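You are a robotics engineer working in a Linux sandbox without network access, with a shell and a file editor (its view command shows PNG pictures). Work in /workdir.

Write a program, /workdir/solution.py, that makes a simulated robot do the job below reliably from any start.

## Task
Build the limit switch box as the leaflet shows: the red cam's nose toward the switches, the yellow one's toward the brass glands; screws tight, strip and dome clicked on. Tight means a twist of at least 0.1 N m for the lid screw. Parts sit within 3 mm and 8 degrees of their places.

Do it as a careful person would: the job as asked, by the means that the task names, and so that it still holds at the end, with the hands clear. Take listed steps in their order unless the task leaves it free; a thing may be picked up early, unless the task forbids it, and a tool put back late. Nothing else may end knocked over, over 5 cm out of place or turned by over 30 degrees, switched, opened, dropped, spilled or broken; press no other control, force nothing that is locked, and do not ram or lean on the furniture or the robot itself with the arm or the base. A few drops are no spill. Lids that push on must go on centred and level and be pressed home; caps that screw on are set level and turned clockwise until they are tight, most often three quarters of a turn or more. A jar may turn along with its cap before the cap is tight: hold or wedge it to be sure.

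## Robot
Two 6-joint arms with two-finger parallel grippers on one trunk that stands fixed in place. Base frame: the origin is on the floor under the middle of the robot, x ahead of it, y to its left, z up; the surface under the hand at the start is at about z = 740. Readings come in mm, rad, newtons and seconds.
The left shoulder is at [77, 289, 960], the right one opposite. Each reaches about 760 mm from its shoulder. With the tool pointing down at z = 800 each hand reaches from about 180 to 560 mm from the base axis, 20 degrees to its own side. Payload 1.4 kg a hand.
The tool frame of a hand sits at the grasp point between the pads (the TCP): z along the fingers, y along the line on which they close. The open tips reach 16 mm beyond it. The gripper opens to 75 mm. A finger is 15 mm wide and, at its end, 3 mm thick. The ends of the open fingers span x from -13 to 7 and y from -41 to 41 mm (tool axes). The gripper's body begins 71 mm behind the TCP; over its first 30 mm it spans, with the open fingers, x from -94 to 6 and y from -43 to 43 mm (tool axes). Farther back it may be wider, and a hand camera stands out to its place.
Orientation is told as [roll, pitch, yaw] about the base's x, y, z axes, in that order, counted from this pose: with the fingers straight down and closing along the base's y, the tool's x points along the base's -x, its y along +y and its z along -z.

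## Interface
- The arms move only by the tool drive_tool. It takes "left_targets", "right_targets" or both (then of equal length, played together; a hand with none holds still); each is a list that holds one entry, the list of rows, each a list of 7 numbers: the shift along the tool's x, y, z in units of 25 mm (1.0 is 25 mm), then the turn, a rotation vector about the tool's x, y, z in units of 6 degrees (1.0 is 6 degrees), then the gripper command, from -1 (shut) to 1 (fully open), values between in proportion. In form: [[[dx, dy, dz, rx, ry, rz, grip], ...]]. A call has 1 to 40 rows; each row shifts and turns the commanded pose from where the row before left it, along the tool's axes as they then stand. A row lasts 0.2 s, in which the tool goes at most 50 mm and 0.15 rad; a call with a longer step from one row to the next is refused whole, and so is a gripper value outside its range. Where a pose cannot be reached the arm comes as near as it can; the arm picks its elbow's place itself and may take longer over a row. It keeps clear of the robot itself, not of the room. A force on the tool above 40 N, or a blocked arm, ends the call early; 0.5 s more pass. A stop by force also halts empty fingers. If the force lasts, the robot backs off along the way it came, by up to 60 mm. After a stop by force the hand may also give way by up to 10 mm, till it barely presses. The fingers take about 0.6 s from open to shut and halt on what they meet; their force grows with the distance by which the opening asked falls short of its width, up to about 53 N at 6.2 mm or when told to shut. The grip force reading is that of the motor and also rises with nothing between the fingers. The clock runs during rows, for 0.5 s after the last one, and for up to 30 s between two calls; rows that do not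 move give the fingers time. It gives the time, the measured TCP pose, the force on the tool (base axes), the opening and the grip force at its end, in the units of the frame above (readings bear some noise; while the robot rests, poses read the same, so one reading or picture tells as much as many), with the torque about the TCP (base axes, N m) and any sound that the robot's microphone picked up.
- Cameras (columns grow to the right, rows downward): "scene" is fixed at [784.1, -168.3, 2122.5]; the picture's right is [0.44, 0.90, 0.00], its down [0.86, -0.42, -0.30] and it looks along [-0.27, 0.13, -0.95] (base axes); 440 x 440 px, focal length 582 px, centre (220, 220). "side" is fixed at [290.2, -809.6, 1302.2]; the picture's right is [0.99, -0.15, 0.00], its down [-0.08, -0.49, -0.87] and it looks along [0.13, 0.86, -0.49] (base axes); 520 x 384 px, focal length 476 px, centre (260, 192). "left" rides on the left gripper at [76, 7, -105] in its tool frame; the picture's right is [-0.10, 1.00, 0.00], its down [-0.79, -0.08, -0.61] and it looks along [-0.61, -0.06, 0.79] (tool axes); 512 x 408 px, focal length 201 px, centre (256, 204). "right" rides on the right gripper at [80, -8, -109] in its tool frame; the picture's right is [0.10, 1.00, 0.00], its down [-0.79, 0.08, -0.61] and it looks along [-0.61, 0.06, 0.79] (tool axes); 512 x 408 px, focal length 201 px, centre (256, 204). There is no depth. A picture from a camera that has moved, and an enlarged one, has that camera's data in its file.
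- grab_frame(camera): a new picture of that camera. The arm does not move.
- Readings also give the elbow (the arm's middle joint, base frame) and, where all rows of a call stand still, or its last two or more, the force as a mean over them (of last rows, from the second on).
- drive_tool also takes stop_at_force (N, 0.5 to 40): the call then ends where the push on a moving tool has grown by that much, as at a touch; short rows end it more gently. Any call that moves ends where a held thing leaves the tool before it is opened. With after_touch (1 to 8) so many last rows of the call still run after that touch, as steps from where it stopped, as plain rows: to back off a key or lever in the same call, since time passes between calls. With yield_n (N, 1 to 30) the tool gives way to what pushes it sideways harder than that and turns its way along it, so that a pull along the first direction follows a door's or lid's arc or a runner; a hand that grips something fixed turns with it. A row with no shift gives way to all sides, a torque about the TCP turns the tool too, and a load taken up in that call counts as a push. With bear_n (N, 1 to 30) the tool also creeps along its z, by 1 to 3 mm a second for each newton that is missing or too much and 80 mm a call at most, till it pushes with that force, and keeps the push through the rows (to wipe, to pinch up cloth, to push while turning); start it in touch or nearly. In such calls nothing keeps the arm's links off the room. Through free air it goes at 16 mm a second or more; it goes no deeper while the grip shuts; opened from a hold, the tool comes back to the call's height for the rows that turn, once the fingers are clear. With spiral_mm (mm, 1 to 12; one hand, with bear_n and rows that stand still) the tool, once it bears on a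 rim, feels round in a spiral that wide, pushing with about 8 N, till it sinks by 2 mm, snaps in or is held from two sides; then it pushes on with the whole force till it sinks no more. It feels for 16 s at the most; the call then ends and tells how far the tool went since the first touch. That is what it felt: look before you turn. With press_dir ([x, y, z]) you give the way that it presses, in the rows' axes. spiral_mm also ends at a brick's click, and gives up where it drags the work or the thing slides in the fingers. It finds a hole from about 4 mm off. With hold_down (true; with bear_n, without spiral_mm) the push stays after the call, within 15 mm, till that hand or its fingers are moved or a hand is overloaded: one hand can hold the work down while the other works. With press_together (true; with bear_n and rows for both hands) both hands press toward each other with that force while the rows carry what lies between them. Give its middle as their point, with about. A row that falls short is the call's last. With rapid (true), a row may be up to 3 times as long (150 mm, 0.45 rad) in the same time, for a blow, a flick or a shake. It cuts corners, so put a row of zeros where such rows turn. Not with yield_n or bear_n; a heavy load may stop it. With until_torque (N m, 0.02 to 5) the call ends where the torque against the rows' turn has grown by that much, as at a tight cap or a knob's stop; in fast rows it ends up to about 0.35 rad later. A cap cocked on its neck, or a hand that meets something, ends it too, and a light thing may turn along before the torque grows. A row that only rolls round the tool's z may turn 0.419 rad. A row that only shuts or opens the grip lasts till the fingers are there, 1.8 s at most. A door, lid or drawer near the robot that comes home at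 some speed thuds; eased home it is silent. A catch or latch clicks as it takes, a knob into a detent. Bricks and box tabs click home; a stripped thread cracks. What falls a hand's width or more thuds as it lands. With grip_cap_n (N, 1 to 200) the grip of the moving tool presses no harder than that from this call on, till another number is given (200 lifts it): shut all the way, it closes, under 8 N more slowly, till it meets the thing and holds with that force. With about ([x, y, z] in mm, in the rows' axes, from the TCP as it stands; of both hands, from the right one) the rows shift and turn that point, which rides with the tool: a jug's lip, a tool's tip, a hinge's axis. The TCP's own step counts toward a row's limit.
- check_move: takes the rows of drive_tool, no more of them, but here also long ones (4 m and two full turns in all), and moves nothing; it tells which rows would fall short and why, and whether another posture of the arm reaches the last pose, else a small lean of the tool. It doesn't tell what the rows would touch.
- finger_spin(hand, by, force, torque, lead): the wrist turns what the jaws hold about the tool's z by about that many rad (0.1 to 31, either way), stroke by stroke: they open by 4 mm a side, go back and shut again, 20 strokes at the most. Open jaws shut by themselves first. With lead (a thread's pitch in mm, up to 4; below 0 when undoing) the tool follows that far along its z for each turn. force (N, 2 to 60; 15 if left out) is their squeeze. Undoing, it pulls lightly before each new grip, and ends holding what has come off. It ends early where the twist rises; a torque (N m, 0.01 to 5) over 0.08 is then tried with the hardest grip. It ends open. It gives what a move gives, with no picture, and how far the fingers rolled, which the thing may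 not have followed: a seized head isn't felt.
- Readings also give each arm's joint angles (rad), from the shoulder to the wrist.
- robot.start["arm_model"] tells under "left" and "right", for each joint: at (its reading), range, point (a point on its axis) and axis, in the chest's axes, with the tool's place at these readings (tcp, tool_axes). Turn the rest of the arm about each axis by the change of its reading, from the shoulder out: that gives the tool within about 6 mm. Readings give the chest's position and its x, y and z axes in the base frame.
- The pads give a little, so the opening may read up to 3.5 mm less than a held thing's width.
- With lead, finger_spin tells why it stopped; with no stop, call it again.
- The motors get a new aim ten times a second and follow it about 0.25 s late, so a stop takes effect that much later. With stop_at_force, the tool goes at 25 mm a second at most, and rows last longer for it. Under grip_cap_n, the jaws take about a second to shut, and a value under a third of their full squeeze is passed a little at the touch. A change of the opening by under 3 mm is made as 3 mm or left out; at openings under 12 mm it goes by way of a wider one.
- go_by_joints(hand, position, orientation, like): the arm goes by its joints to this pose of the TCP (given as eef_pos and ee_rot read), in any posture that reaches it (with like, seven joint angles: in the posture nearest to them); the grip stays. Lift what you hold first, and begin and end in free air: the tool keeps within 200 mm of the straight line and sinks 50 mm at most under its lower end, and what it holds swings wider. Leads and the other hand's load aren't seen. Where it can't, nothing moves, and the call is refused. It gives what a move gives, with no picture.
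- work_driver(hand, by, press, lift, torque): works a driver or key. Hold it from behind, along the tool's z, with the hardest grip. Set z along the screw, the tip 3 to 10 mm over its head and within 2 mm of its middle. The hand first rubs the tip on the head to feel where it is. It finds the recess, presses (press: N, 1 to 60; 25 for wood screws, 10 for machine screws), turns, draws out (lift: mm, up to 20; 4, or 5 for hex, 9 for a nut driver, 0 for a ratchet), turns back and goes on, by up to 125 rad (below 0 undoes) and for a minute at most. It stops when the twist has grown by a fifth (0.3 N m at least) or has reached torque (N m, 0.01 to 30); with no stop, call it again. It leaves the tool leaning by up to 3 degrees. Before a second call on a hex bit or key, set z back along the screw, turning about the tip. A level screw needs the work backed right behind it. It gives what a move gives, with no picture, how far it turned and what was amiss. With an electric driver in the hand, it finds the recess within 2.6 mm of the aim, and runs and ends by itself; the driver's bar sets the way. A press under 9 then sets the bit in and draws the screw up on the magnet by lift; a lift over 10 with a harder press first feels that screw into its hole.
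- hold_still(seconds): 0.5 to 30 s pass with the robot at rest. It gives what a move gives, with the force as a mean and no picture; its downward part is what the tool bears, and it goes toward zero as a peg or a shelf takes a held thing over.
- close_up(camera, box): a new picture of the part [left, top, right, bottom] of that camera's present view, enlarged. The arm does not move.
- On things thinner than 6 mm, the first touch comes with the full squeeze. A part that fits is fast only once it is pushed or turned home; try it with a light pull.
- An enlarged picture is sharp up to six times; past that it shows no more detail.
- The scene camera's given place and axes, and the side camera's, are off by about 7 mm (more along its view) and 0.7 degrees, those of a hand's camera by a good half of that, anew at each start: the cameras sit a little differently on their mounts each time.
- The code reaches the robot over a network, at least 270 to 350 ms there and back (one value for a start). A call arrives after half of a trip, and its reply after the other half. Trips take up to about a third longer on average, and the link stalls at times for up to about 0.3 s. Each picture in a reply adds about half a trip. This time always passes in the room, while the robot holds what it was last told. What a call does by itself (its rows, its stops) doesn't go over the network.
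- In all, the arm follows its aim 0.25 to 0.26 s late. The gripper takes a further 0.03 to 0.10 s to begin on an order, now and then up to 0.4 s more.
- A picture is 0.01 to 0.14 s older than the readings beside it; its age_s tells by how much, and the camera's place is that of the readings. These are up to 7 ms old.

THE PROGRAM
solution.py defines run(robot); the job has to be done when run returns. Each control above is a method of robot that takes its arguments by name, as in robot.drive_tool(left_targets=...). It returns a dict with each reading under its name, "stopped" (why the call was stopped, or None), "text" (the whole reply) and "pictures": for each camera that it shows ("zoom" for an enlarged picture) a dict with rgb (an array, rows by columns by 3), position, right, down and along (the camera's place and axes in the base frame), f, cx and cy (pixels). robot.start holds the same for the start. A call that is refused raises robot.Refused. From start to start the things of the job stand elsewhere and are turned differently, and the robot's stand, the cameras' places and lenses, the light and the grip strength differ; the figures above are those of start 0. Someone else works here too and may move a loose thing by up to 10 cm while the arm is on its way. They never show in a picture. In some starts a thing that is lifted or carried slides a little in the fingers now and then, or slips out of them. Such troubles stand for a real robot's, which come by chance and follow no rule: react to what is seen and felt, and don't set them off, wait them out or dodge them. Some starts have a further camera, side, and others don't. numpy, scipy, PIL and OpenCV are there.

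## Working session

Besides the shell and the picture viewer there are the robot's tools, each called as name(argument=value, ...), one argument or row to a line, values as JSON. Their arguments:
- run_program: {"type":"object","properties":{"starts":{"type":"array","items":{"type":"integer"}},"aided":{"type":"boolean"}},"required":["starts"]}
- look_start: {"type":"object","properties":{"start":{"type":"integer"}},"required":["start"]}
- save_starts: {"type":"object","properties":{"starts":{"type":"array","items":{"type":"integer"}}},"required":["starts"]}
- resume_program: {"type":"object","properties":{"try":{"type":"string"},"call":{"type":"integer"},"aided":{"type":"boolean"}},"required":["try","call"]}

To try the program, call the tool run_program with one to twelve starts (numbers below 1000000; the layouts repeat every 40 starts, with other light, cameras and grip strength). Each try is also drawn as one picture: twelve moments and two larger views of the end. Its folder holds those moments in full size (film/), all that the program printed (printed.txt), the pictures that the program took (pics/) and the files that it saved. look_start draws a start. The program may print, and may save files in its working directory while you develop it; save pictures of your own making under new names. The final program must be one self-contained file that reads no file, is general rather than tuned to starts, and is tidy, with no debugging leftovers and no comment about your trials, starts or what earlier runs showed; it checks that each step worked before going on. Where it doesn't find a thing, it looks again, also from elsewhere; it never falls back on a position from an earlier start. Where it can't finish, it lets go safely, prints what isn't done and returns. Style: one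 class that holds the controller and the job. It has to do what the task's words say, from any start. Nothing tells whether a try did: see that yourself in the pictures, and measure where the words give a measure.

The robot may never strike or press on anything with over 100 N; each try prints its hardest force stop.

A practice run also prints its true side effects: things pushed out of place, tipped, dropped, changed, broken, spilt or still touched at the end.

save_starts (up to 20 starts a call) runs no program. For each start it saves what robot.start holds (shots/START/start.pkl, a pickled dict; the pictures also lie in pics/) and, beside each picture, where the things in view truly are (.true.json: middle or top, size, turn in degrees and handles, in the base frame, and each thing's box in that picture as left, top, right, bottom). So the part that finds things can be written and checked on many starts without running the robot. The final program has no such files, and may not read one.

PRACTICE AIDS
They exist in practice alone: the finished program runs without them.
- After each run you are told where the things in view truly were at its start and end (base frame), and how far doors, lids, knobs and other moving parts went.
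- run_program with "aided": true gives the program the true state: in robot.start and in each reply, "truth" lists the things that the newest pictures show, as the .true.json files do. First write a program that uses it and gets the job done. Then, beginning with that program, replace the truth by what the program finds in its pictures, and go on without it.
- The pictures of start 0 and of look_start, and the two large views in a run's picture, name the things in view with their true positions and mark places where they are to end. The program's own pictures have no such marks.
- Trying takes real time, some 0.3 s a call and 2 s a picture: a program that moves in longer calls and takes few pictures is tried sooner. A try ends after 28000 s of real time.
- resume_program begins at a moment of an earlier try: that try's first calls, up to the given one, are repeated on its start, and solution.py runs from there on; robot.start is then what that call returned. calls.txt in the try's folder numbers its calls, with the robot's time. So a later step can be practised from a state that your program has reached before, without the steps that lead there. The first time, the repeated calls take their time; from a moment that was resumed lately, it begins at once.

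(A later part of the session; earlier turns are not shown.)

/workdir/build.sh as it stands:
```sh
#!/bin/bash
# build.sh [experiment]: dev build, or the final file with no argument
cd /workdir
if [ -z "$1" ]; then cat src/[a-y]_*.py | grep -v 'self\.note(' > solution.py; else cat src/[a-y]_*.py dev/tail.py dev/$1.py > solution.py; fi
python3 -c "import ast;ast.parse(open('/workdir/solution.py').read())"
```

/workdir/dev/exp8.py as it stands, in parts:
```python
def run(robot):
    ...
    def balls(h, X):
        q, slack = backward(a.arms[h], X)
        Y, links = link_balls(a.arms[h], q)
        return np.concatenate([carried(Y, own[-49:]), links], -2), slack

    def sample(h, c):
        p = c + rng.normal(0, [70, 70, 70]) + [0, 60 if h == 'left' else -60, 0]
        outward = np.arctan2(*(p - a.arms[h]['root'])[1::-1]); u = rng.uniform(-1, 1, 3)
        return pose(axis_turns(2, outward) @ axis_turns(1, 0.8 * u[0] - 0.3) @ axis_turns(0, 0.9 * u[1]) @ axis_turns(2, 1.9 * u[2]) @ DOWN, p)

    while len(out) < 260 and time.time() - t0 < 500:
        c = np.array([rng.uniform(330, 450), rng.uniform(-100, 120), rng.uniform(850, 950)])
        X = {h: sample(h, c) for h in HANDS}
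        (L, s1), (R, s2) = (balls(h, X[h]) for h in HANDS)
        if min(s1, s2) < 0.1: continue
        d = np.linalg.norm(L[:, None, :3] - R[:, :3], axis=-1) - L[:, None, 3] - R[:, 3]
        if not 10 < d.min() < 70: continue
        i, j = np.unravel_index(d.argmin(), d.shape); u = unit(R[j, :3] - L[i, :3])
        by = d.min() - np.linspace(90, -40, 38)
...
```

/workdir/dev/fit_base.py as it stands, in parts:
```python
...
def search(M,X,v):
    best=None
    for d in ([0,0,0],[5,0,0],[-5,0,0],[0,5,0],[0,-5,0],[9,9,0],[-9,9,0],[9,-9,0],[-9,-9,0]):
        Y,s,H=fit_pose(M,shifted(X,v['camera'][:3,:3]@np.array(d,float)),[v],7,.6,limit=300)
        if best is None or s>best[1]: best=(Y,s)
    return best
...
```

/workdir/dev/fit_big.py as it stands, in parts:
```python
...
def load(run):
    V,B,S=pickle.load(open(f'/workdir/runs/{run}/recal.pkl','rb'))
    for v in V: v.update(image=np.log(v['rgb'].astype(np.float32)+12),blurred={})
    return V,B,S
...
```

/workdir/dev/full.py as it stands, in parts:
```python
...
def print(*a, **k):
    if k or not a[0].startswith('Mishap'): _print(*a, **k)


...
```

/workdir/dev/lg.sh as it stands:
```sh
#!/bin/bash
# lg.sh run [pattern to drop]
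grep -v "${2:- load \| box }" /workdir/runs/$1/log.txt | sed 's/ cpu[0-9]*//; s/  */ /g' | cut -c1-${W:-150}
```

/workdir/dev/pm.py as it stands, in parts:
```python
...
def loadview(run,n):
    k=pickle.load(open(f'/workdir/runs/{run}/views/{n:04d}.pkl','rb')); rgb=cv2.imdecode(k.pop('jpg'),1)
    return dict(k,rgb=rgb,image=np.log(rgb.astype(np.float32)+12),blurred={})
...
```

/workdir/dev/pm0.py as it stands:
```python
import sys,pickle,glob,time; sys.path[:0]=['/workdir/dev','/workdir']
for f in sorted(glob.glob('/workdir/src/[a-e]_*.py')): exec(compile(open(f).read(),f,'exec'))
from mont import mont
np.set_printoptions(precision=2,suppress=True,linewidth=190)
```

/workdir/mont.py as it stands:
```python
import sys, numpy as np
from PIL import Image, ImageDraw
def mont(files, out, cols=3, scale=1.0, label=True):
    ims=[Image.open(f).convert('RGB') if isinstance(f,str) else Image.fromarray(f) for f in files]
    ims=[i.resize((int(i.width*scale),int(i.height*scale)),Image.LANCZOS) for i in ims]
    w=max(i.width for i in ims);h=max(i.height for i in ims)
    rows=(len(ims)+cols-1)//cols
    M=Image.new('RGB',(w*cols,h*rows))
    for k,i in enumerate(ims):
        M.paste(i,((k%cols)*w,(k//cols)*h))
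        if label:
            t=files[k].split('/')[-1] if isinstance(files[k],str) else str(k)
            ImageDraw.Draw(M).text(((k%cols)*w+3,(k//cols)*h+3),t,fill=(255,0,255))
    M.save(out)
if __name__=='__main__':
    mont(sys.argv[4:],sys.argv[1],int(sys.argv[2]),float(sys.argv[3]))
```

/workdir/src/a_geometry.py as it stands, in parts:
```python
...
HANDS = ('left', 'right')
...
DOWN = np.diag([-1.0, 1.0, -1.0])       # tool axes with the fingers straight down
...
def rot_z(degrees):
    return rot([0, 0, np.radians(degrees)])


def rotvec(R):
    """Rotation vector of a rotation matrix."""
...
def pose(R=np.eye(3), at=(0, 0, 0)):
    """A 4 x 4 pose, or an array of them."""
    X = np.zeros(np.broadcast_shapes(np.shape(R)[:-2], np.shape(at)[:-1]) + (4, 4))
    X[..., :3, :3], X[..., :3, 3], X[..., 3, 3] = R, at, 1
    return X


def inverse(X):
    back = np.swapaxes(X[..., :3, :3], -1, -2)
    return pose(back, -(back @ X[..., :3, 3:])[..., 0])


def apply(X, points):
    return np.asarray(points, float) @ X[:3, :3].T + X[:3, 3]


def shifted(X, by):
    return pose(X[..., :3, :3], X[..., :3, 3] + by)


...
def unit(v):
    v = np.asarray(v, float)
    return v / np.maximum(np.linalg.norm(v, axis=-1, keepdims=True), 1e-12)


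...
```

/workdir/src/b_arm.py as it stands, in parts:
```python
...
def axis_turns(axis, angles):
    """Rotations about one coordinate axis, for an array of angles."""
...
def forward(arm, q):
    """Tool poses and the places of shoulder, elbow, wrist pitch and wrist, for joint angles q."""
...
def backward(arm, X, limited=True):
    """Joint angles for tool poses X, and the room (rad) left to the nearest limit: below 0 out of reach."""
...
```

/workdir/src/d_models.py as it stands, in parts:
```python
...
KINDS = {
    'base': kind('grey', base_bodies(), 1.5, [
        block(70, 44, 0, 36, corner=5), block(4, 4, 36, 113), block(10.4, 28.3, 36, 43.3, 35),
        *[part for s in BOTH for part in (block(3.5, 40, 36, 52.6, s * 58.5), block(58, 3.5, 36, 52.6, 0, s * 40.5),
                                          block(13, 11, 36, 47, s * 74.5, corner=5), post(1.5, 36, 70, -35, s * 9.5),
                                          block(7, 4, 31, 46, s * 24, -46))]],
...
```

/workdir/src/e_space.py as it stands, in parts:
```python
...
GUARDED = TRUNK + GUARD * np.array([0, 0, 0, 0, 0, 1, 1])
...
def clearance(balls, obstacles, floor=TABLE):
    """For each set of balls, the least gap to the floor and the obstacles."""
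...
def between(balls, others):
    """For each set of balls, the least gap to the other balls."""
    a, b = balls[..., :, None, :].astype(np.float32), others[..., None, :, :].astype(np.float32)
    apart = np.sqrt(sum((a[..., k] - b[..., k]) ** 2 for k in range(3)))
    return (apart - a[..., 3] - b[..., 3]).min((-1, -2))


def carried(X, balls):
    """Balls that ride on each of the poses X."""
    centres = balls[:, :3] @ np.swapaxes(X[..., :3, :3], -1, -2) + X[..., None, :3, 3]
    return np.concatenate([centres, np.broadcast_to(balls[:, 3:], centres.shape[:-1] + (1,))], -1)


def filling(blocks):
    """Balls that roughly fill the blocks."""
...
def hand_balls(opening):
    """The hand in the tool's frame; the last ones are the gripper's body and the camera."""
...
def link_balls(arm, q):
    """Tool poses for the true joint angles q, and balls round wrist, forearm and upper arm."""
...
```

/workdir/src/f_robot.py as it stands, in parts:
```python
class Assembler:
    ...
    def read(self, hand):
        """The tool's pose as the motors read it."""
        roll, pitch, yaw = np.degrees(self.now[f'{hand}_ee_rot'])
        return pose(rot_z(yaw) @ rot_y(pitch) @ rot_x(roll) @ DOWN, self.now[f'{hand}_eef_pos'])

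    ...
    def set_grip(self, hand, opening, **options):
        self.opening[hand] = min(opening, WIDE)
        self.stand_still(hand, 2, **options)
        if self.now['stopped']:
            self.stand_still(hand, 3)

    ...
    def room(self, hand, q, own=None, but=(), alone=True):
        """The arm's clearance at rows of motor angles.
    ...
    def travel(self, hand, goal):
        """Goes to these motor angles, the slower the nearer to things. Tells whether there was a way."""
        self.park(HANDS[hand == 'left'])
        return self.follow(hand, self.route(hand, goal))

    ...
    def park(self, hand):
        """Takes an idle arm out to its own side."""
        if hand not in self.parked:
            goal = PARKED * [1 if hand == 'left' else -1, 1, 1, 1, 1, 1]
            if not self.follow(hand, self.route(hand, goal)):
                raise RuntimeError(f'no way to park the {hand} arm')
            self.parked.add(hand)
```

```bash
cd /workdir; python3 - <<'E'
s=open('dev/exp8.py').read()
s=s[:s.index('    while len(out)')]+'''    for h in HANDS: a.park(h); a.set_grip(h, 30)
    own = hand_balls(30); n = 0
    while len(out) < 700 and time.time() - t0 < 700:
        c = np.array([rng.uniform(330, 430), rng.uniform(-80, 80), rng.uniform(940, 1000)])
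        o, h = HANDS[::1 - 2 * (n // 12 % 2)]
        Y = sample(o, c); q, slack = backward(a.arms[o], Y)
        if slack < 0.1 or a.room(o, q[None])[0] < 22 or not a.travel(o, q): continue
        n += 1; Y = a.read(o); R = balls(o, Y)[0]; got = 0
        for _ in range(1500):
            X = sample(h, Y[:3, 3] + rng.normal(0, 30, 3)); L, slack = balls(h, X)
            if slack < 0.1: continue
            d = np.linalg.norm(L[:, None, :3] - R[:, :3], axis=-1) - L[:, None, 3] - R[:, 3]
            if not 10 < d.min() < 70: continue
            i, j = np.unravel_index(d.argmin(), d.shape); u = unit(R[j, :3] - L[i, :3])
            P = shifted(np.tile(X, (39, 1, 1)), (d.min() - np.r_[np.linspace(90, -21, 38), 90])[:, None] * u)
            B, slack = balls(h, P)
            if slack.min() < 0.03 or clearance(B[:, :-1], [(np.eye(4), GUARDED)], 0).min() < 15: continue
            path = np.concatenate([a.read(h)[None], P])
            rows = [np.round([*(s[:3, 3] / 25), *(np.degrees(rotvec(s)) / 6), -0.2], 5).tolist() for s in inverse(path[:-1]) @ path[1:]]
            try: out.append((h, P, Y, robot.check_move(**{f'{h}_targets': [rows]})['text']))
            except robot.Refused as e: pass
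            got += 1
            if got == 25: break
    pickle.dump((a.arms, out), open('guard.pkl', 'wb')); print(len(out), n)
'''
open('dev/exp8.py','w').write(s)
E
./build.sh exp8
```

```text
(no output)
```

run_program(
  starts=[9,39],
  aided=true,
)

```text
start 9: the program ran to its end; ended at 341 s after 735 calls; force stops 0; side effects: none; picture: runs/040_start9/film.png
truly, at the start (base frame, mm): switch box base middle [575.0, 198.0, 796.0], turned -177.0 degrees; micro switch middle [516.0, 319.0, 753.0], turned -103.0 degrees; micro switch middle [453.0, 354.0, 759.0], turned -104.0 degrees; switch spacer middle [409.0, 55.0, 743.0], turned 107.0 degrees; red cam middle [537.0, 394.0, 756.0], turned 92.0 degrees; yellow cam middle [341.0, 499.0, 748.0], turned -161.0 degrees; switch box lid middle [471.0, -265.0, 774.0], turned -178.0 degrees; beacon drum middle [351.0, 89.0, 752.0], turned 6.0 degrees; terminal strip middle [439.0, 515.0, 748.0], turned -153.0 degrees; clear dome middle [544.0, 17.0, 755.0], turned 124.0 degrees; electric cross screwdriver middle [640.0, 351.0, 899.0], turned -85.0 degrees; way bar (green end pushed in: it drives in; red: o middle [635.0, 350.0, 848.0], slid to 5.0 (shut -5.0, open 5.0); electric cross screwdriver shaft middle [641.0, 351.0, 795.0], turned to 0.0 degrees (shut 0.0, open 360.0)
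truly, at the end (base frame, mm): switch box base middle [575.0, 198.0, 796.0], turned -177.0 degrees; micro switch middle [516.0, 319.0, 753.0], turned -103.0 degrees; micro switch middle [453.0, 354.0, 759.0], turned -104.0 degrees; switch spacer middle [409.0, 55.0, 743.0], turned 107.0 degrees; red cam middle [537.0, 394.0, 756.0], turned 92.0 degrees; yellow cam middle [341.0, 499.0, 748.0], turned -161.0 degrees; switch box lid middle [471.0, -265.0, 774.0], turned -178.0 degrees; beacon drum middle [351.0, 89.0, 752.0], turned 6.0 degrees; terminal strip middle [439.0, 515.0, 748.0], turned -153.0 degrees; clear dome middle [544.0, 17.0, 755.0], turned 124.0 degrees
truly, parts that move: way bar (green end pushed in: it drives in; red: o slides from -5 (shut) to 5 (open) mm: 5 at the start, 5 to 5 on the way, 5 at the end; electric cross screwdriver shaft turns from 0 (shut) to 360 (open) degrees: 0 at the start, 0 to 0 on the way, 0 at the end
700 28

start 39: the program ran to its end; ended at 394 s after 749 calls; force stops 0; side effects: none; picture: runs/040_start39/film.png
truly, at the start (base frame, mm): switch box base middle [577.0, 19.0, 796.0], turned 177.0 degrees; micro switch middle [521.0, 301.0, 753.0], turned -121.0 degrees; micro switch middle [502.0, 194.0, 753.0], turned -77.0 degrees; switch spacer middle [339.0, 415.0, 743.0], turned 8.0 degrees; red cam middle [421.0, 22.0, 748.0], turned -65.0 degrees; yellow cam middle [607.0, 332.0, 748.0], turned -57.0 degrees; switch box lid middle [374.0, -414.0, 773.0], turned -67.0 degrees; beacon drum middle [621.0, -232.0, 760.0], turned -104.0 degrees; terminal strip middle [369.0, 98.0, 748.0], turned 167.0 degrees; lid screw middle [520.0, -114.0, 744.0], turned 113.0 degrees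; clear dome middle [428.0, -152.0, 760.0], turned -99.0 degrees; electric cross screwdriver middle [635.0, 226.0, 899.0], turned -93.0 degrees; way bar (green end pushed in: it drives in; red: o middle [630.0, 226.0, 848.0], slid to 5.0 (shut -5.0, open 5.0)
truly, at the end (base frame, mm): switch box base middle [577.0, 19.0, 796.0], turned 177.0 degrees; micro switch middle [521.0, 301.0, 753.0], turned -121.0 degrees; micro switch middle [502.0, 194.0, 753.0], turned -77.0 degrees; switch spacer middle [339.0, 415.0, 743.0], turned 8.0 degrees; red cam middle [421.0, 22.0, 748.0], turned -65.0 degrees; yellow cam middle [607.0, 332.0, 748.0], turned -57.0 degrees; switch box lid middle [374.0, -414.0, 773.0], turned -67.0 degrees; beacon drum middle [621.0, -232.0, 760.0], turned -104.0 degrees; terminal strip middle [369.0, 98.0, 748.0], turned 167.0 degrees; clear dome middle [428.0, -152.0, 760.0], turned -99.0 degrees; electric cross screwdriver middle [635.0, 226.0, 899.0], turned -93.0 degrees; way bar (green end pushed in: it drives in; red: o middle [630.0, 226.0, 848.0], slid to 5.0 (shut -5.0, open 5.0)
truly, parts that move: way bar (green end pushed in: it drives in; red: o slides from -5 (shut) to 5 (open) mm: 5 at the start, 5 to 5 on the way, 5 at the end
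713 29
```

```bash
cd /workdir/dev; export OMP_NUM_THREADS=1 OPENBLAS_NUM_THREADS=1; cat > t_guard.py <<'E'
from pm import *
import re, collections
D=[]; free=0
for f in glob.glob('/workdir/runs/040*/guard.pkl'):
    arms,o=pickle.load(open(f,'rb'))
    for h,P,Y,t in o:
        m=re.search(r'\(row (\d+): the arm would meet the other',t)
        if not m and 'every row' not in t: continue
        k=int(m[1])-1 if m else 37
        oh=HANDS[h=='left']
        X={h:P[k],oh:Y}
        D.append((arms,[backward(arms[g],X[g])[0] for g in HANDS],0 if m and k else 1 if m else -1,h))
own=hand_balls(30)[-49:]
def balls(arm,q):
    X,l=link_balls(arm,q); return np.concatenate([carried(X,own),l],-2)
def nm(i): return 'finger' if i<20 else 'base' if i<30 else 'body' if i<42 else ['box','stalk','stalk','cam','cyl','cyl','cyl','m70','m35','pitch','fore','fore','fore','fore','elbow','up','up'][i-42]
if __name__=='__main__':
  R=collections.defaultdict(list)
  for arms,q,c,h in D:
    L,Rr=(balls(arms[g],x) for g,x in zip(HANDS,q))
    d=np.linalg.norm(L[:,None,:3]-Rr[:,:3],axis=-1)-L[:,None,3]-Rr[:,3]; i,j=np.unravel_index(d.argmin(),d.shape)
    R[tuple(sorted([nm(i),nm(j)]))].append(d.min())
  print(len(D),collections.Counter(x[2] for x in D))
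  for k,v in sorted(R.items(),key=lambda kv:-len(kv[1]))[:28]: print(k,len(v),np.percentile(v,[0,10,50,90,100]).round())
E
python3 t_guard.py
```

```text
1080 Counter({-1: 796, 0: 282, 1: 2})
('finger', 'finger') 197 [-21. -21. -19. -19. -13.]
('cam', 'finger') 113 [-21. -21. -21. -21.   7.]
('body', 'finger') 107 [-21. -21. -21. -21. -18.]
('finger', 'm70') 103 [-30. -23. -18.  -8.  24.]
('cam', 'm70') 69 [-36. -28. -21. -21. -18.]
('body', 'm70') 69 [-26. -21. -18. -12.   3.]
('fore', 'm70') 47 [-19. -14.  -6.   8.  28.]
('cam', 'cam') 46 [-21. -21. -21. -21. -15.]
('box', 'finger') 44 [-21. -21. -21. -21. -18.]
('m70', 'm70') 40 [-33. -28. -23. -19. -18.]
('m70', 'pitch') 38 [-19. -16. -14.  -8.  -2.]
('body', 'cam') 36 [-21. -21. -21. -21. -21.]
('finger', 'pitch') 25 [-18. -15.  -8.  -2.   5.]
('base', 'finger') 22 [-21. -21. -21. -21. -21.]
('box', 'cam') 19 [-21. -21. -21. -21. -21.]
('elbow', 'm70') 17 [-22. -19.   5.  13.  21.]
('cyl', 'm70') 13 [-24. -23. -21. -18. -18.]
('box', 'm70') 11 [-30. -25. -21. -21. -18.]
('m35', 'm70') 10 [-29. -28. -24. -21. -21.]
('cyl', 'finger') 6 [-21. -20. -10.  -6.  -3.]
('finger', 'm35') 6 [-25. -24. -22. -20. -20.]
('cam', 'pitch') 4 [-22. -22. -22. -10.  -5.]
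('cam', 'cyl') 4 [-21. -21. -21. -21. -21.]
('m70', 'up') 3 [-21. -20. -18. -15. -14.]
('cam', 'stalk') 3 [-21. -21. -21. -21. -21.]
('base', 'cam') 3 [-21. -21. -21. -21. -21.]
('fore', 'pitch') 3 [-9. -8. -6. 55. 70.]
('finger', 'fore') 3 [-11. -10.  -7.  20.  27.]
```

```bash
cd /workdir/dev; export OMP_NUM_THREADS=1 OPENBLAS_NUM_THREADS=1; cat > t_a.py <<'E'
from t_guard import *
st=pickle.load(open('/workdir/shots/9/start.pkl','rb')); m=st['arm_model']['left']; arm=D[0][0]['left']
from scipy.spatial.transform import Rotation as Rot
X=pose(Rot.from_euler('xyz',st['left_ee_rot']).as_matrix()@DOWN,st['left_eef_pos']); q=backward(arm,X)[0]
F=rot_z(np.degrees(q[0])); print(q); print((np.array(m['point'])+st['chest position']-arm['root'])@F); print((forward(arm,q)[1]-arm['root'])@F, (X[:3,3]-arm['root'])@F)
def pts(arm,q):
    X,c=forward(arm,q); mot=(axis_turns(2,q[0])@axis_turns(1,q[1:4].sum()-np.pi))[:,0]
    P=[c[0],c[1],c[2],c[3]+40.3*mot,c[3]+X[:3,2]*40,X[:3,3]]
    return np.array([np.linspace(a,b,25) for a,b in zip(P,P[1:])])
R=collections.defaultdict(list); Fr=collections.defaultdict(list)
for arms,q,c,h in D:
    L,Rr=(pts(arms[g],x) for g,x in zip(HANDS,q))
    d=np.linalg.norm(L[:,None,:,None]-Rr[None,:,None],axis=-1).min((2,3)); i,j=sorted(np.unravel_index(d.argmin(),d.shape))
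    (R if c==0 else Fr)[int(i),int(j)].append(d.min())
for k in sorted(set(R)|set(Fr)): print(k,len(R[k]),R[k] and np.percentile(R[k],[0,10,50,90,100]).round(),'free',len(Fr[k]),Fr[k] and np.percentile(Fr[k],[0,10]).round())
E
python3 t_a.py
```

```text
[-0.49  0.18  1.64  1.32  0.    0.49]
[[  0.18  -0.13 -40.9 ]
 [ 20.22  -0.15   0.  ]
 [ 20.22  -0.15   0.  ]
 [ 67.42  -0.17 259.7 ]
 [319.68  -0.44 258.6 ]
 [359.27  -0.41 184.6 ]
 [319.81  -0.26 149.3 ]]
[[ 20.    -0.     0.  ]
 [ 67.23   0.   259.76]
 [319.47  -0.   258.43]
 [319.56   0.   184.43]] [280.95 -20.05  18.  ]
(0, 2) 2 [94. 94. 95. 95. 95.] free 3 [91. 97.]
(1, 1) 1 [87. 87. 87. 87. 87.] free 1 [86. 86.]
(1, 2) 24 [ 74.  84. 101. 119. 134.] free 51 [69. 96.]
(1, 3) 1 [74. 74. 74. 74. 74.] free 0 []
(1, 4) 5 [ 69.  82. 106. 137. 146.] free 3 [77. 82.]
(2, 2) 21 [ 87.  92. 102. 108. 110.] free 49 [89. 95.]
(2, 3) 10 [ 89.  89.  93. 106. 172.] free 30 [86. 94.]
(2, 4) 94 [ 50.  67.  97. 122. 173.] free 29 [76. 86.]
(3, 3) 1 [97. 97. 97. 97. 97.] free 0 []
(3, 4) 28 [ 44.  51.  78.  94. 106.] free 12 [67. 77.]
(4, 4) 95 [ 35.  60.  84. 107. 152.] free 620 [ 4. 35.]
```

```bash
cd /workdir/dev; export OMP_NUM_THREADS=1 OPENBLAS_NUM_THREADS=1; cat > t_a.py <<'E'
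from t_guard import *
import os
for s,n in ((76,856),(77,728),(79,826),(79,842),(79,856),(86,885),(86,895),(72,731)):
    ns=[int(f[:4]) for f in os.listdir(f'/workdir/runs/038_start{s}/views')]; m=max(k for k in ns if k<n)
    v=loadview(f'038_start{s}',m); S=v['state']
    for lead in (0,1):
        L,Rr=(balls(S['arms'][g],S['aim'][g]+lead*S['lead'][g]) for g in HANDS)
        d=np.linalg.norm(L[:,None,:3]-Rr[:,:3],axis=-1)-L[:,None,3]-Rr[:,3]; out={}
        for k in np.argsort(d.ravel())[:200]:
            i,j=np.unravel_index(k,d.shape); out.setdefault(nm(i)+'-'+nm(j),round(d[i,j]))
        print(s,n,m,v['hand'],lead,list(out.items())[:4])
    print(S['aim']['left'],S['aim']['right'])
E
python3 t_a.py; W=130 ./lg.sh 038_start77 | grep -B8 -A1 "^ \[728" 
```

```text
76 856 855 left 0 [('finger-fore', 28), ('base-fore', 38), ('body-fore', 45), ('box-fore', 62)]
76 856 855 left 1 [('finger-fore', 34), ('base-fore', 45), ('body-fore', 51), ('finger-elbow', 70)]
[-0.87  0.43  1.22  0.91 -0.01  0.08] [ 0.31  0.89  1.41  0.65  0.81 -1.77]
77 728 725 right 0 [('box-fore', 54), ('m70-fore', 55), ('finger-fore', 57), ('base-fore', 59)]
77 728 725 right 1 [('finger-fore', 49), ('box-fore', 53), ('base-fore', 53), ('body-fore', 56)]
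[-0.97  0.09  1.65  0.88 -0.01  0.02] [ 0.52  0.87  1.11  1.23  0.53 -1.5 ]
79 826 817 left 0 [('body-cam', 39), ('base-cam', 41), ('finger-cam', 42), ('m70-fore', 50)]
79 826 817 left 1 [('finger-fore', 42), ('base-fore', 44), ('m70-fore', 48), ('body-fore', 48)]
[-1.06  0.26  1.77  0.39 -0.2  -0.12] [ 0.36  0.64  1.59  0.98  0.28 -1.34]
79 842 838 right 0 [('finger-pitch', 21), ('m70-fore', 26), ('base-pitch', 30), ('finger-fore', 30)]
79 842 838 right 1 [('finger-pitch', 18), ('finger-fore', 19), ('base-fore', 23), ('body-fore', 30)]
[-1.23  0.3   1.46  0.78  0.46  0.7 ] [0.37 0.22 2.03 0.45 0.68 0.91]
79 856 853 right 0 [('m70-fore', 44), ('body-fore', 51), ('box-fore', 53), ('base-fore', 55)]
79 856 853 right 1 [('body-fore', 44), ('base-fore', 45), ('finger-fore', 45), ('finger-elbow', 46)]
[-1.    0.32  1.45  0.77 -0.44 -0.47] [0.34 0.64 1.42 1.33 0.79 1.9 ]
86 885 882 right 0 [('finger-fore', 57), ('box-fore', 61), ('base-fore', 61), ('finger-cam', 67)]
86 885 882 right 1 [('finger-fore', 47), ('base-fore', 54), ('box-fore', 62), ('body-fore', 62)]
[-0.97  0.2   1.6   0.66 -0.01 -0.04] [ 0.36  0.72  1.4   0.97  0.49 -1.65]
86 895 891 right 0 [('up-up', 540), ('up-cam', 542), ('up-elbow', 546), ('elbow-elbow', 551)]
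86 895 891 right 1 [('up-up', 539), ('up-cam', 541), ('up-elbow', 545), ('elbow-elbow', 549)]
[1.1  0.1  1.45 1.4  0.   0.  ] [ 0.09  0.88  0.94  1.39  0.76 -0.49]
72 731 728 left 0 [('up-up', 536), ('elbow-elbow', 537), ('elbow-up', 539), ('fore-elbow', 545)]
72 731 728 left 1 [('elbow-elbow', 536), ('up-up', 536), ('elbow-up', 539), ('fore-elbow', 544)]
[-0.1   0.68  0.94  1.07  0.03  0.02] [-1.1   0.1   1.45  1.4   0.    0.  ]
[711 1424s] watch driver 1.23 0.58 [-0.97 1.38 0.56]
[713 1429s] watch driver 1.21 0.5 [-0.14 -0.39 -0.32]
[715 1433s] watch driver 1.26 0.06 [ 0.33 -0.8 -0.45]
 [717] drive_tool {'grip_cap_n': 200} None 
[717 1439s] grip driver 41.8 42 51.3 [-0.51 0.28 0.1 ]
[719 1446s] sag [ 0.17 -0.32 -4.56 0.34 0.56 -0.06] [0.3, 0.2, -3.7]
[721 1446s] SLID [-0.57 -0.4 -0.04 0.3 -0.43 0.23]
[721 1446s] DRIVING first screw 1.15 29.57
 [728] drive_tool {} None right hand out of reach, approached as far as the arm can: row 8 (row 8: the arm would meet the other ar
[728 1467s] MISHAP the right arm was stopped on its way
```

```bash
cd /workdir; sed -i "s/X = sample(h, Y\[:3, 3\] + rng.normal(0, 30, 3))/X = sample(h, R[rng.choice([47, 50, 51, 52, 53, 54]), :3] + rng.normal(0, 50, 3))/; s/np.linspace(90, -21, 38), 90/np.linspace(100, -48, 38), 100/; s/len(out) < 700/len(out) < 800/" dev/exp8.py; ./build.sh exp8
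```

```text
(no output)
```

run_program(
  starts=[9,39],
  aided=true,
)

```text
start 9: the program ran to its end; ended at 431 s after 847 calls; force stops 0; side effects: none; picture: runs/041_start9/film.png
truly, at the start (base frame, mm): switch box base middle [575.0, 198.0, 796.0], turned -177.0 degrees; micro switch middle [516.0, 319.0, 753.0], turned -103.0 degrees; micro switch middle [453.0, 354.0, 759.0], turned -104.0 degrees; switch spacer middle [409.0, 55.0, 743.0], turned 107.0 degrees; red cam middle [537.0, 394.0, 756.0], turned 92.0 degrees; yellow cam middle [341.0, 499.0, 748.0], turned -161.0 degrees; switch box lid middle [471.0, -265.0, 774.0], turned -178.0 degrees; beacon drum middle [351.0, 89.0, 752.0], turned 6.0 degrees; terminal strip middle [439.0, 515.0, 748.0], turned -153.0 degrees; clear dome middle [544.0, 17.0, 755.0], turned 124.0 degrees; electric cross screwdriver middle [640.0, 351.0, 899.0], turned -85.0 degrees; way bar (green end pushed in: it drives in; red: o middle [635.0, 350.0, 848.0], slid to 5.0 (shut -5.0, open 5.0); electric cross screwdriver shaft middle [641.0, 351.0, 795.0], turned to 0.0 degrees (shut 0.0, open 360.0)
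truly, at the end (base frame, mm): switch box base middle [575.0, 198.0, 796.0], turned -177.0 degrees; micro switch middle [516.0, 319.0, 753.0], turned -103.0 degrees; micro switch middle [453.0, 354.0, 759.0], turned -104.0 degrees; switch spacer middle [409.0, 55.0, 743.0], turned 107.0 degrees; red cam middle [537.0, 394.0, 756.0], turned 92.0 degrees; yellow cam middle [341.0, 499.0, 748.0], turned -161.0 degrees; switch box lid middle [471.0, -265.0, 774.0], turned -178.0 degrees; beacon drum middle [351.0, 89.0, 752.0], turned 6.0 degrees; terminal strip middle [439.0, 515.0, 748.0], turned -153.0 degrees; lid screw middle [741.0, -111.0, 744.0], turned -137.0 degrees; clear dome middle [544.0, 17.0, 755.0], turned 124.0 degrees
truly, parts that move: way bar (green end pushed in: it drives in; red: o slides from -5 (shut) to 5 (open) mm: 5 at the start, 5 to 5 on the way, 5 at the end; electric cross screwdriver shaft turns from 0 (shut) to 360 (open) degrees: 0 at the start, 0 to 0 on the way, 0 at the end
800 39

start 39: the program ran to its end; ended at 480 s after 865 calls; force stops 0; side effects: none; picture: runs/041_start39/film.png
truly, at the start (base frame, mm): switch box base middle [577.0, 19.0, 796.0], turned 177.0 degrees; micro switch middle [521.0, 301.0, 753.0], turned -121.0 degrees; micro switch middle [502.0, 194.0, 753.0], turned -77.0 degrees; switch spacer middle [339.0, 415.0, 743.0], turned 8.0 degrees; red cam middle [421.0, 22.0, 748.0], turned -65.0 degrees; yellow cam middle [607.0, 332.0, 748.0], turned -57.0 degrees; switch box lid middle [374.0, -414.0, 773.0], turned -67.0 degrees; beacon drum middle [621.0, -232.0, 760.0], turned -104.0 degrees; terminal strip middle [369.0, 98.0, 748.0], turned 167.0 degrees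; lid screw middle [520.0, -114.0, 744.0], turned 113.0 degrees; clear dome middle [428.0, -152.0, 760.0], turned -99.0 degrees; electric cross screwdriver middle [635.0, 226.0, 899.0], turned -93.0 degrees; way bar (green end pushed in: it drives in; red: o middle [630.0, 226.0, 848.0], slid to 5.0 (shut -5.0, open 5.0)
truly, at the end (base frame, mm): switch box base middle [577.0, 19.0, 796.0], turned 177.0 degrees; micro switch middle [521.0, 301.0, 753.0], turned -121.0 degrees; micro switch middle [502.0, 194.0, 753.0], turned -77.0 degrees; switch spacer middle [339.0, 415.0, 743.0], turned 8.0 degrees; red cam middle [421.0, 22.0, 748.0], turned -65.0 degrees; yellow cam middle [607.0, 332.0, 748.0], turned -57.0 degrees; switch box lid middle [374.0, -414.0, 773.0], turned -67.0 degrees; beacon drum middle [621.0, -232.0, 760.0], turned -104.0 degrees; terminal strip middle [369.0, 98.0, 748.0], turned 167.0 degrees; lid screw middle [520.0, -114.0, 744.0], turned 113.0 degrees; lid screw middle [604.0, -78.0, 744.0], turned -162.0 degrees; clear dome middle [428.0, -152.0, 760.0], turned -99.0 degrees; electric cross screwdriver middle [635.0, 226.0, 899.0], turned -93.0 degrees; way bar (green end pushed in: it drives in; red: o middle [630.0, 226.0, 848.0], slid to 5.0 (shut -5.0, open 5.0)
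truly, parts that move: way bar (green end pushed in: it drives in; red: o slides from -5 (shut) to 5 (open) mm: 5 at the start, 5 to 5 on the way, 5 at the end
820 37
```

```bash
cd /workdir/dev; export OMP_NUM_THREADS=1 OPENBLAS_NUM_THREADS=1; sed -i "s#runs/040\*/#runs/04[01]*/#" t_guard.py; python3 t_guard.py | head -22; cat > t_a.py <<'E'
from t_guard import *
from scipy.optimize import least_squares
def frames(arm,q):
    X,c=forward(arm,q); Z=axis_turns(2,q[0]); W=Z@axis_turns(1,q[1:4].sum()-np.pi)
    return np.array([pose(Z@axis_turns(1,q[1]),c[0]),pose(Z@axis_turns(1,q[1]+q[2]),c[1]),pose(W,c[2]),pose(W@axis_turns(0,q[4]),c[3]),X])
F=np.array([[frames(a[g],x) for g,x in zip(HANDS,q)] for a,q,c,h in D]); C=np.array([d[2] for d in D])
print('pitch in fore',apply(inverse(F[0,0,1]),F[0,0,2,:3,3]))
link=[0,1,2,3,4,4]
P0=np.array([[0,0,50,0,0,264,50],[-30,0,20,-60,0,245,55],[0,0,0,50,0,-74,50],[0,0,0,0,0,-30,40],[-44,0,-130,-44,0,-70,45],[-40,0,-60,-10,0,0,25]],float)
def segd(a,b,c,d):
    u,v,w=b-a,d-c,a-c; A,B,Cc,Dd,E=[(x*y).sum(-1) for x,y in((u,u),(u,v),(v,v),(u,w),(v,w))]
    s=np.clip((B*E-Cc*Dd)/(A*Cc-B*B+1e-6),0,1); t=np.clip((B*s+E)/(Cc+1e-9),0,1); s=np.clip((B*t-Dd)/(A+1e-9),0,1)
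    return np.linalg.norm(w+s[...,None]*u-t[...,None]*v,axis=-1)
def dist(P):
    G=F[:,:,link]; a,b=[(G[...,:3,:3]@P[:,k:k+3,None])[...,0]+G[...,:3,3] for k in(0,3)]
    d=segd(a[:,0,:,None],b[:,0,:,None],a[:,1,None],b[:,1,None])-P[:,6,None]-P[:,6]
    d[:,4:,4:]+=HH
    return d
def res(p):
    P=p.reshape(-1,7); d=dist(P).min((1,2))+2
    return np.r_[np.where(C==0,d,np.where(C<0,np.minimum(d,0),np.maximum(d,0))),0.01*(p-P0.ravel())]
for HH in (0,100):
    r=least_squares(res,P0.ravel(),loss='soft_l1',f_scale=2,max_nfev=60); P=r.x.reshape(-1,7); print(HH,r.cost); print(P.round()); d=dist(P).min((1,2)); print(np.percentile(d[C==0],[0,1,10,50,90,99,100]),np.percentile(d[C<0],[0,1,10]))
E
python3 t_a.py
```

```text
1823 Counter({-1: 1028, 0: 792, 1: 3})
('finger', 'm70') 304 [-32. -24. -16.  -8.  24.]
('finger', 'finger') 202 [-21. -21. -19. -18. -13.]
('cam', 'finger') 177 [-43. -39. -21. -21.   7.]
('body', 'finger') 133 [-25. -21. -21. -19. -12.]
('cam', 'm70') 131 [-48. -40. -28. -21. -18.]
('body', 'm70') 117 [-32. -24. -18. -12.   3.]
('finger', 'pitch') 83 [-20. -15.  -8.   8.  36.]
('box', 'finger') 71 [-39. -30. -21. -21. -18.]
('cam', 'cam') 59 [-48. -48. -21. -21.  -6.]
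('m70', 'm70') 56 [-37. -31. -23. -19. -16.]
('fore', 'm70') 51 [-22. -16.  -7.   9.  28.]
('base', 'finger') 50 [-22. -21. -20. -16. -11.]
('m70', 'pitch') 49 [-26. -19. -14.  -9.  -2.]
('body', 'cam') 47 [-48. -48. -21. -21. -21.]
('base', 'body') 31 [-26. -24. -21. -18. -16.]
('m35', 'm70') 23 [-40. -38. -28. -22. -21.]
('box', 'cam') 22 [-48. -45. -21. -21. -21.]
('box', 'm70') 21 [-40. -32. -23. -20. -18.]
('cyl', 'm70') 21 [-28. -28. -21. -16. -12.]
('elbow', 'm70') 19 [-22. -19.   5.  15.  21.]
('finger', 'm35') 18 [-32. -28. -24. -20. -20.]
pitch in fore [-60.09   0.   245.  ]
0 13902.668229968645
[[ -67.  -18.   60.   79.   30.  371.   33.]
 [ -47.  -24.  -45.  -77.    3.  273.   39.]
 [  -5.   -2.  -25.   70.    1.  -73.   39.]
 [   8.   -5.   36.  225.  -85.  -70.  -30.]
 [  41.   -1. -127.  -68.    2.  -69.   31.]
 [   2.  -41.  -23.   -5.   44.  -16.   -9.]]
[-40.41 -23.1  -10.86   1.21  13.33  29.48  40.93] [-29.04 -21.36  -9.06]
100 7085.594363034969
[[ -27.  -17.   47.  -16.  -25.  233.   69.]
 [ -35.   39.  -19.  -64.  -12.  246.   39.]
 [  -7.   15.    7.   68.   -0.  -75.   34.]
 [   2.    0.  -10.    3.   -1.    6.   33.]
 [  40.   -5. -128.  -65.   -0.  -72.   43.]
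 [ -14.   13.  -59.  -11.   -1.  -21.   32.]]
[-43.13 -22.73 -10.16  -1.46   6.13  14.13  42.36] [-31.   -13.67   0.83]
```

```bash
cd /workdir/dev; export OMP_NUM_THREADS=1 OPENBLAS_NUM_THREADS=1; cat > t_a.py <<'E'
from t_guard import *
import matplotlib
E
cat > t_a.py <<'E'
from t_guard import *
def frames(arm,q):
    X,c=forward(arm,q); Z=axis_turns(2,q[0]); W=Z@axis_turns(1,q[1:4].sum()-np.pi)
    return np.array([pose(Z@axis_turns(1,q[1]),c[0]),pose(Z@axis_turns(1,q[1]+q[2]),c[1]),pose(W,c[2]),pose(W@axis_turns(0,q[4]),c[3]),X])
rows=[]
for arms,q,c,h in D:
    if c: continue
    L,Rr=(balls(arms[g],x) for g,x in zip(HANDS,q))
    d=np.linalg.norm(L[:,None,:3]-Rr[:,:3],axis=-1)-L[:,None,3]-Rr[:,3]; i,j=np.unravel_index(d.argmin(),d.shape)
    if d.min()>12:
        out={}
        for k in np.argsort(d.ravel())[:400]:
            i,j=np.unravel_index(k,d.shape); out.setdefault(nm(i)+'-'+nm(j),(round(d[i,j]),int(i),int(j)))
        rows.append((d.min(),h[0],list(out.items())[:3]))
for r in sorted(rows)[::-1][:26]: print(*r[1:])
print(len(rows))
R=collections.defaultdict(list)
for arms,q,c,h in D:
    L,Rr=(balls(arms[g],x) for g,x in zip(HANDS,q))
    d=np.linalg.norm(L[:,None,:3]-Rr[:,:3],axis=-1)-L[:,None,3]-Rr[:,3]; i,j=np.unravel_index(d.argmin(),d.shape)
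    if max(i,j)>51: R[int(max(i,j)),nm(min(i,j))].append(round(d.min()))
for k in sorted(R): print(k,sorted(R[k])[::max(1,len(R[k])//8)])
E
python3 t_a.py
```

```text
r [('pitch-finger', (36, 51, 7)), ('fore-finger', (60, 52, 1)), ('m70-finger', (61, 49, 8))]
r [('pitch-finger', (28, 51, 4)), ('fore-finger', (45, 52, 0)), ('pitch-base', (53, 51, 26))]
l [('fore-m70', (27, 55, 49)), ('fore-finger', (34, 53, 10)), ('fore-base', (36, 53, 20))]
r [('finger-m70', (24, 8, 49)), ('base-m70', (50, 28, 49)), ('finger-m35', (55, 8, 50))]
r [('pitch-finger', (24, 51, 2)), ('fore-finger', (33, 52, 1)), ('pitch-base', (49, 51, 26))]
r [('fore-finger', (24, 52, 0)), ('pitch-finger', (26, 51, 6)), ('fore-base', (41, 53, 20))]
r [('fore-finger', (24, 52, 9)), ('pitch-finger', (34, 51, 7)), ('fore-base', (44, 52, 29))]
r [('m70-finger', (24, 49, 6)), ('pitch-finger', (34, 51, 1)), ('m35-finger', (46, 50, 7))]
l [('finger-pitch', (23, 4, 51)), ('finger-m70', (32, 9, 49)), ('finger-m35', (41, 8, 50))]
r [('fore-finger', (20, 53, 11)), ('fore-base', (32, 53, 21)), ('pitch-finger', (37, 51, 9))]
r [('m70-finger', (20, 49, 9)), ('m35-finger', (38, 50, 9)), ('m70-base', (45, 49, 29))]
r [('fore-finger', (20, 53, 11)), ('fore-base', (33, 53, 21)), ('pitch-finger', (35, 51, 9))]
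l [('m70-elbow', (16, 49, 56)), ('m70-fore', (23, 49, 55)), ('body-elbow', (37, 30, 56))]
r [('m70-finger', (16, 49, 8)), ('pitch-finger', (24, 51, 10)), ('m35-finger', (31, 50, 6))]
l [('finger-m70', (16, 5, 49)), ('finger-m35', (31, 6, 50)), ('finger-pitch', (35, 0, 51))]
l [('m70-fore', (16, 49, 54)), ('m70-elbow', (38, 49, 56)), ('box-elbow', (40, 42, 56))]
l [('elbow-m70', (15, 56, 49)), ('fore-m70', (36, 54, 49)), ('up-m70', (46, 57, 49))]
r [('m70-fore', (12, 49, 54)), ('m70-elbow', (41, 49, 56)), ('m35-fore', (46, 50, 54))]
r [('pitch-finger', (12, 51, 11)), ('m70-finger', (19, 49, 7)), ('pitch-base', (24, 51, 21))]
r [('fore-finger', (12, 53, 10)), ('fore-base', (24, 53, 20)), ('pitch-finger', (34, 51, 6))]
20
(52, 'body') [-3]
(52, 'finger') [-12, -11, -8, 0, 24, 24, 27]
(52, 'm70') [-16, -16, -14, -12, -11, -10, -9, -7, -7, -4, -3]
(52, 'pitch') [-10, -9]
(53, 'box') [-16]
(53, 'cam') [-11, 1]
(53, 'finger') [-16, -16, -7, 12, 20, 20]
(53, 'm70') [-22, -13, -8, -6, -5, -4, -1, 2]
(53, 'pitch') [-6]
(54, 'm70') [12, 13, 16, 28]
(55, 'm70') [27]
(55, 'pitch') [70]
(56, 'finger') [0]
(56, 'm70') [-22, -18, -9, -1, 5, 6, 7, 10, 15, 21]
(57, 'm70') [-21, -18, -14]
(58, 'm70') [-3]
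```

```bash
cd /workdir/dev; export OMP_NUM_THREADS=1 OPENBLAS_NUM_THREADS=1; cat > t_a.py <<'E'
from t_guard import *
import os
def frames(arm,q):
    X,c=forward(arm,q); Z=axis_turns(2,q[0]); W=Z@axis_turns(1,q[1:4].sum()-np.pi)
    return np.array([pose(Z@axis_turns(1,q[1]),c[0]),pose(Z@axis_turns(1,q[1]+q[2]),c[1]),pose(W,c[2]),pose(W@axis_turns(0,q[4]),c[3]),X])
for w in (30,75):
  own=hand_balls(w); n0=len(own)-49
  def balls(arm,q):
    X,l=link_balls(arm,q); return np.concatenate([carried(X,own),l],-2)
  R=collections.defaultdict(list)
  for arms,q,c,h in D:
    L,Rr=(balls(arms[g],x) for g,x in zip(HANDS,q))
    d=np.linalg.norm(L[:,None,:3]-Rr[:,:3],axis=-1)-L[:,None,3]-Rr[:,3]; d[:-10,:-10]+=500
    i,j=np.unravel_index(d.argmin(),d.shape)
    if c==0: R[nm(min(i,j)-n0),nm(max(i,j)-n0)].append(d.min())
  print(w,[(k,len(v),np.percentile(v,[0,50,100]).round().tolist()) for k,v in R.items() if k[0]=='finger'])
for s,n in ((76,856),(77,728),(79,826),(79,842),(79,856),(86,885)):
    ns=[int(f[:4]) for f in os.listdir(f'/workdir/runs/038_start{s}/views')]; m=max(k for k in ns if k<n)
    v=loadview(f'038_start{s}',m); S=v['state']; own=hand_balls(42)
    q=[S['aim'][g]+S['lead'][g] for g in HANDS]
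    L,Rr=(balls(S['arms'][g],x) for g,x in zip(HANDS,q)); F=frames(S['arms']['right'],q[1])
    d=np.linalg.norm(L[:,None,:3]-Rr[-10:,:3],axis=-1)-L[:,None,3]-Rr[-10:,3]; i,j=np.unravel_index(d.argmin(),d.shape)
    Dr=carried(forward(S['arms']['left'],q[0])[0]@S['load']['G'],filling(KINDS['driver']['blocks']))
    print(s,n,round(d.min()),i-n0,j+49,apply(inverse(F[1]),L[i,:3]).round(),'driver',between(Dr,Rr[-10:]),between(Dr,Rr[:-10]))
E
python3 t_a.py
```

```text
30 [(('finger', 'm70'), 300, [-32.0, -16.0, 5.0]), (('finger', 'm35'), 29, [-32.0, -20.0, 4.0]), (('finger', 'pitch'), 70, [-20.0, -8.0, 8.0]), (('finger', 'elbow'), 1, [0.0, 0.0, 0.0]), (('finger', 'fore'), 6, [-16.0, -10.0, -0.0])]
75 [(('finger', 'm70'), 297, [-45.0, -28.0, 1.0]), (('finger', 'pitch'), 76, [-34.0, -16.0, 10.0]), (('finger', 'fore'), 7, [-32.0, -17.0, -8.0]), (('finger', 'm35'), 28, [-41.0, -25.0, -6.0]), (('finger', 'elbow'), 1, [-14.0, -14.0, -14.0])]
76 856 31 10 54 [-97.  74.  47.] driver 49.361465 67.51124
77 728 49 11 53 [-35.  95. 144.] driver 93.25705 75.17141
79 826 39 11 53 [ -0.  66. 139.] driver 84.483734 65.34294
79 842 15 10 52 [-36.  60. 199.] driver 42.247604 38.173157
79 856 41 11 53 [  4.  65. 112.] driver 81.35939 64.28368
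86 885 48 10 53 [-15.  88. 106.] driver 81.03722 59.9982
```

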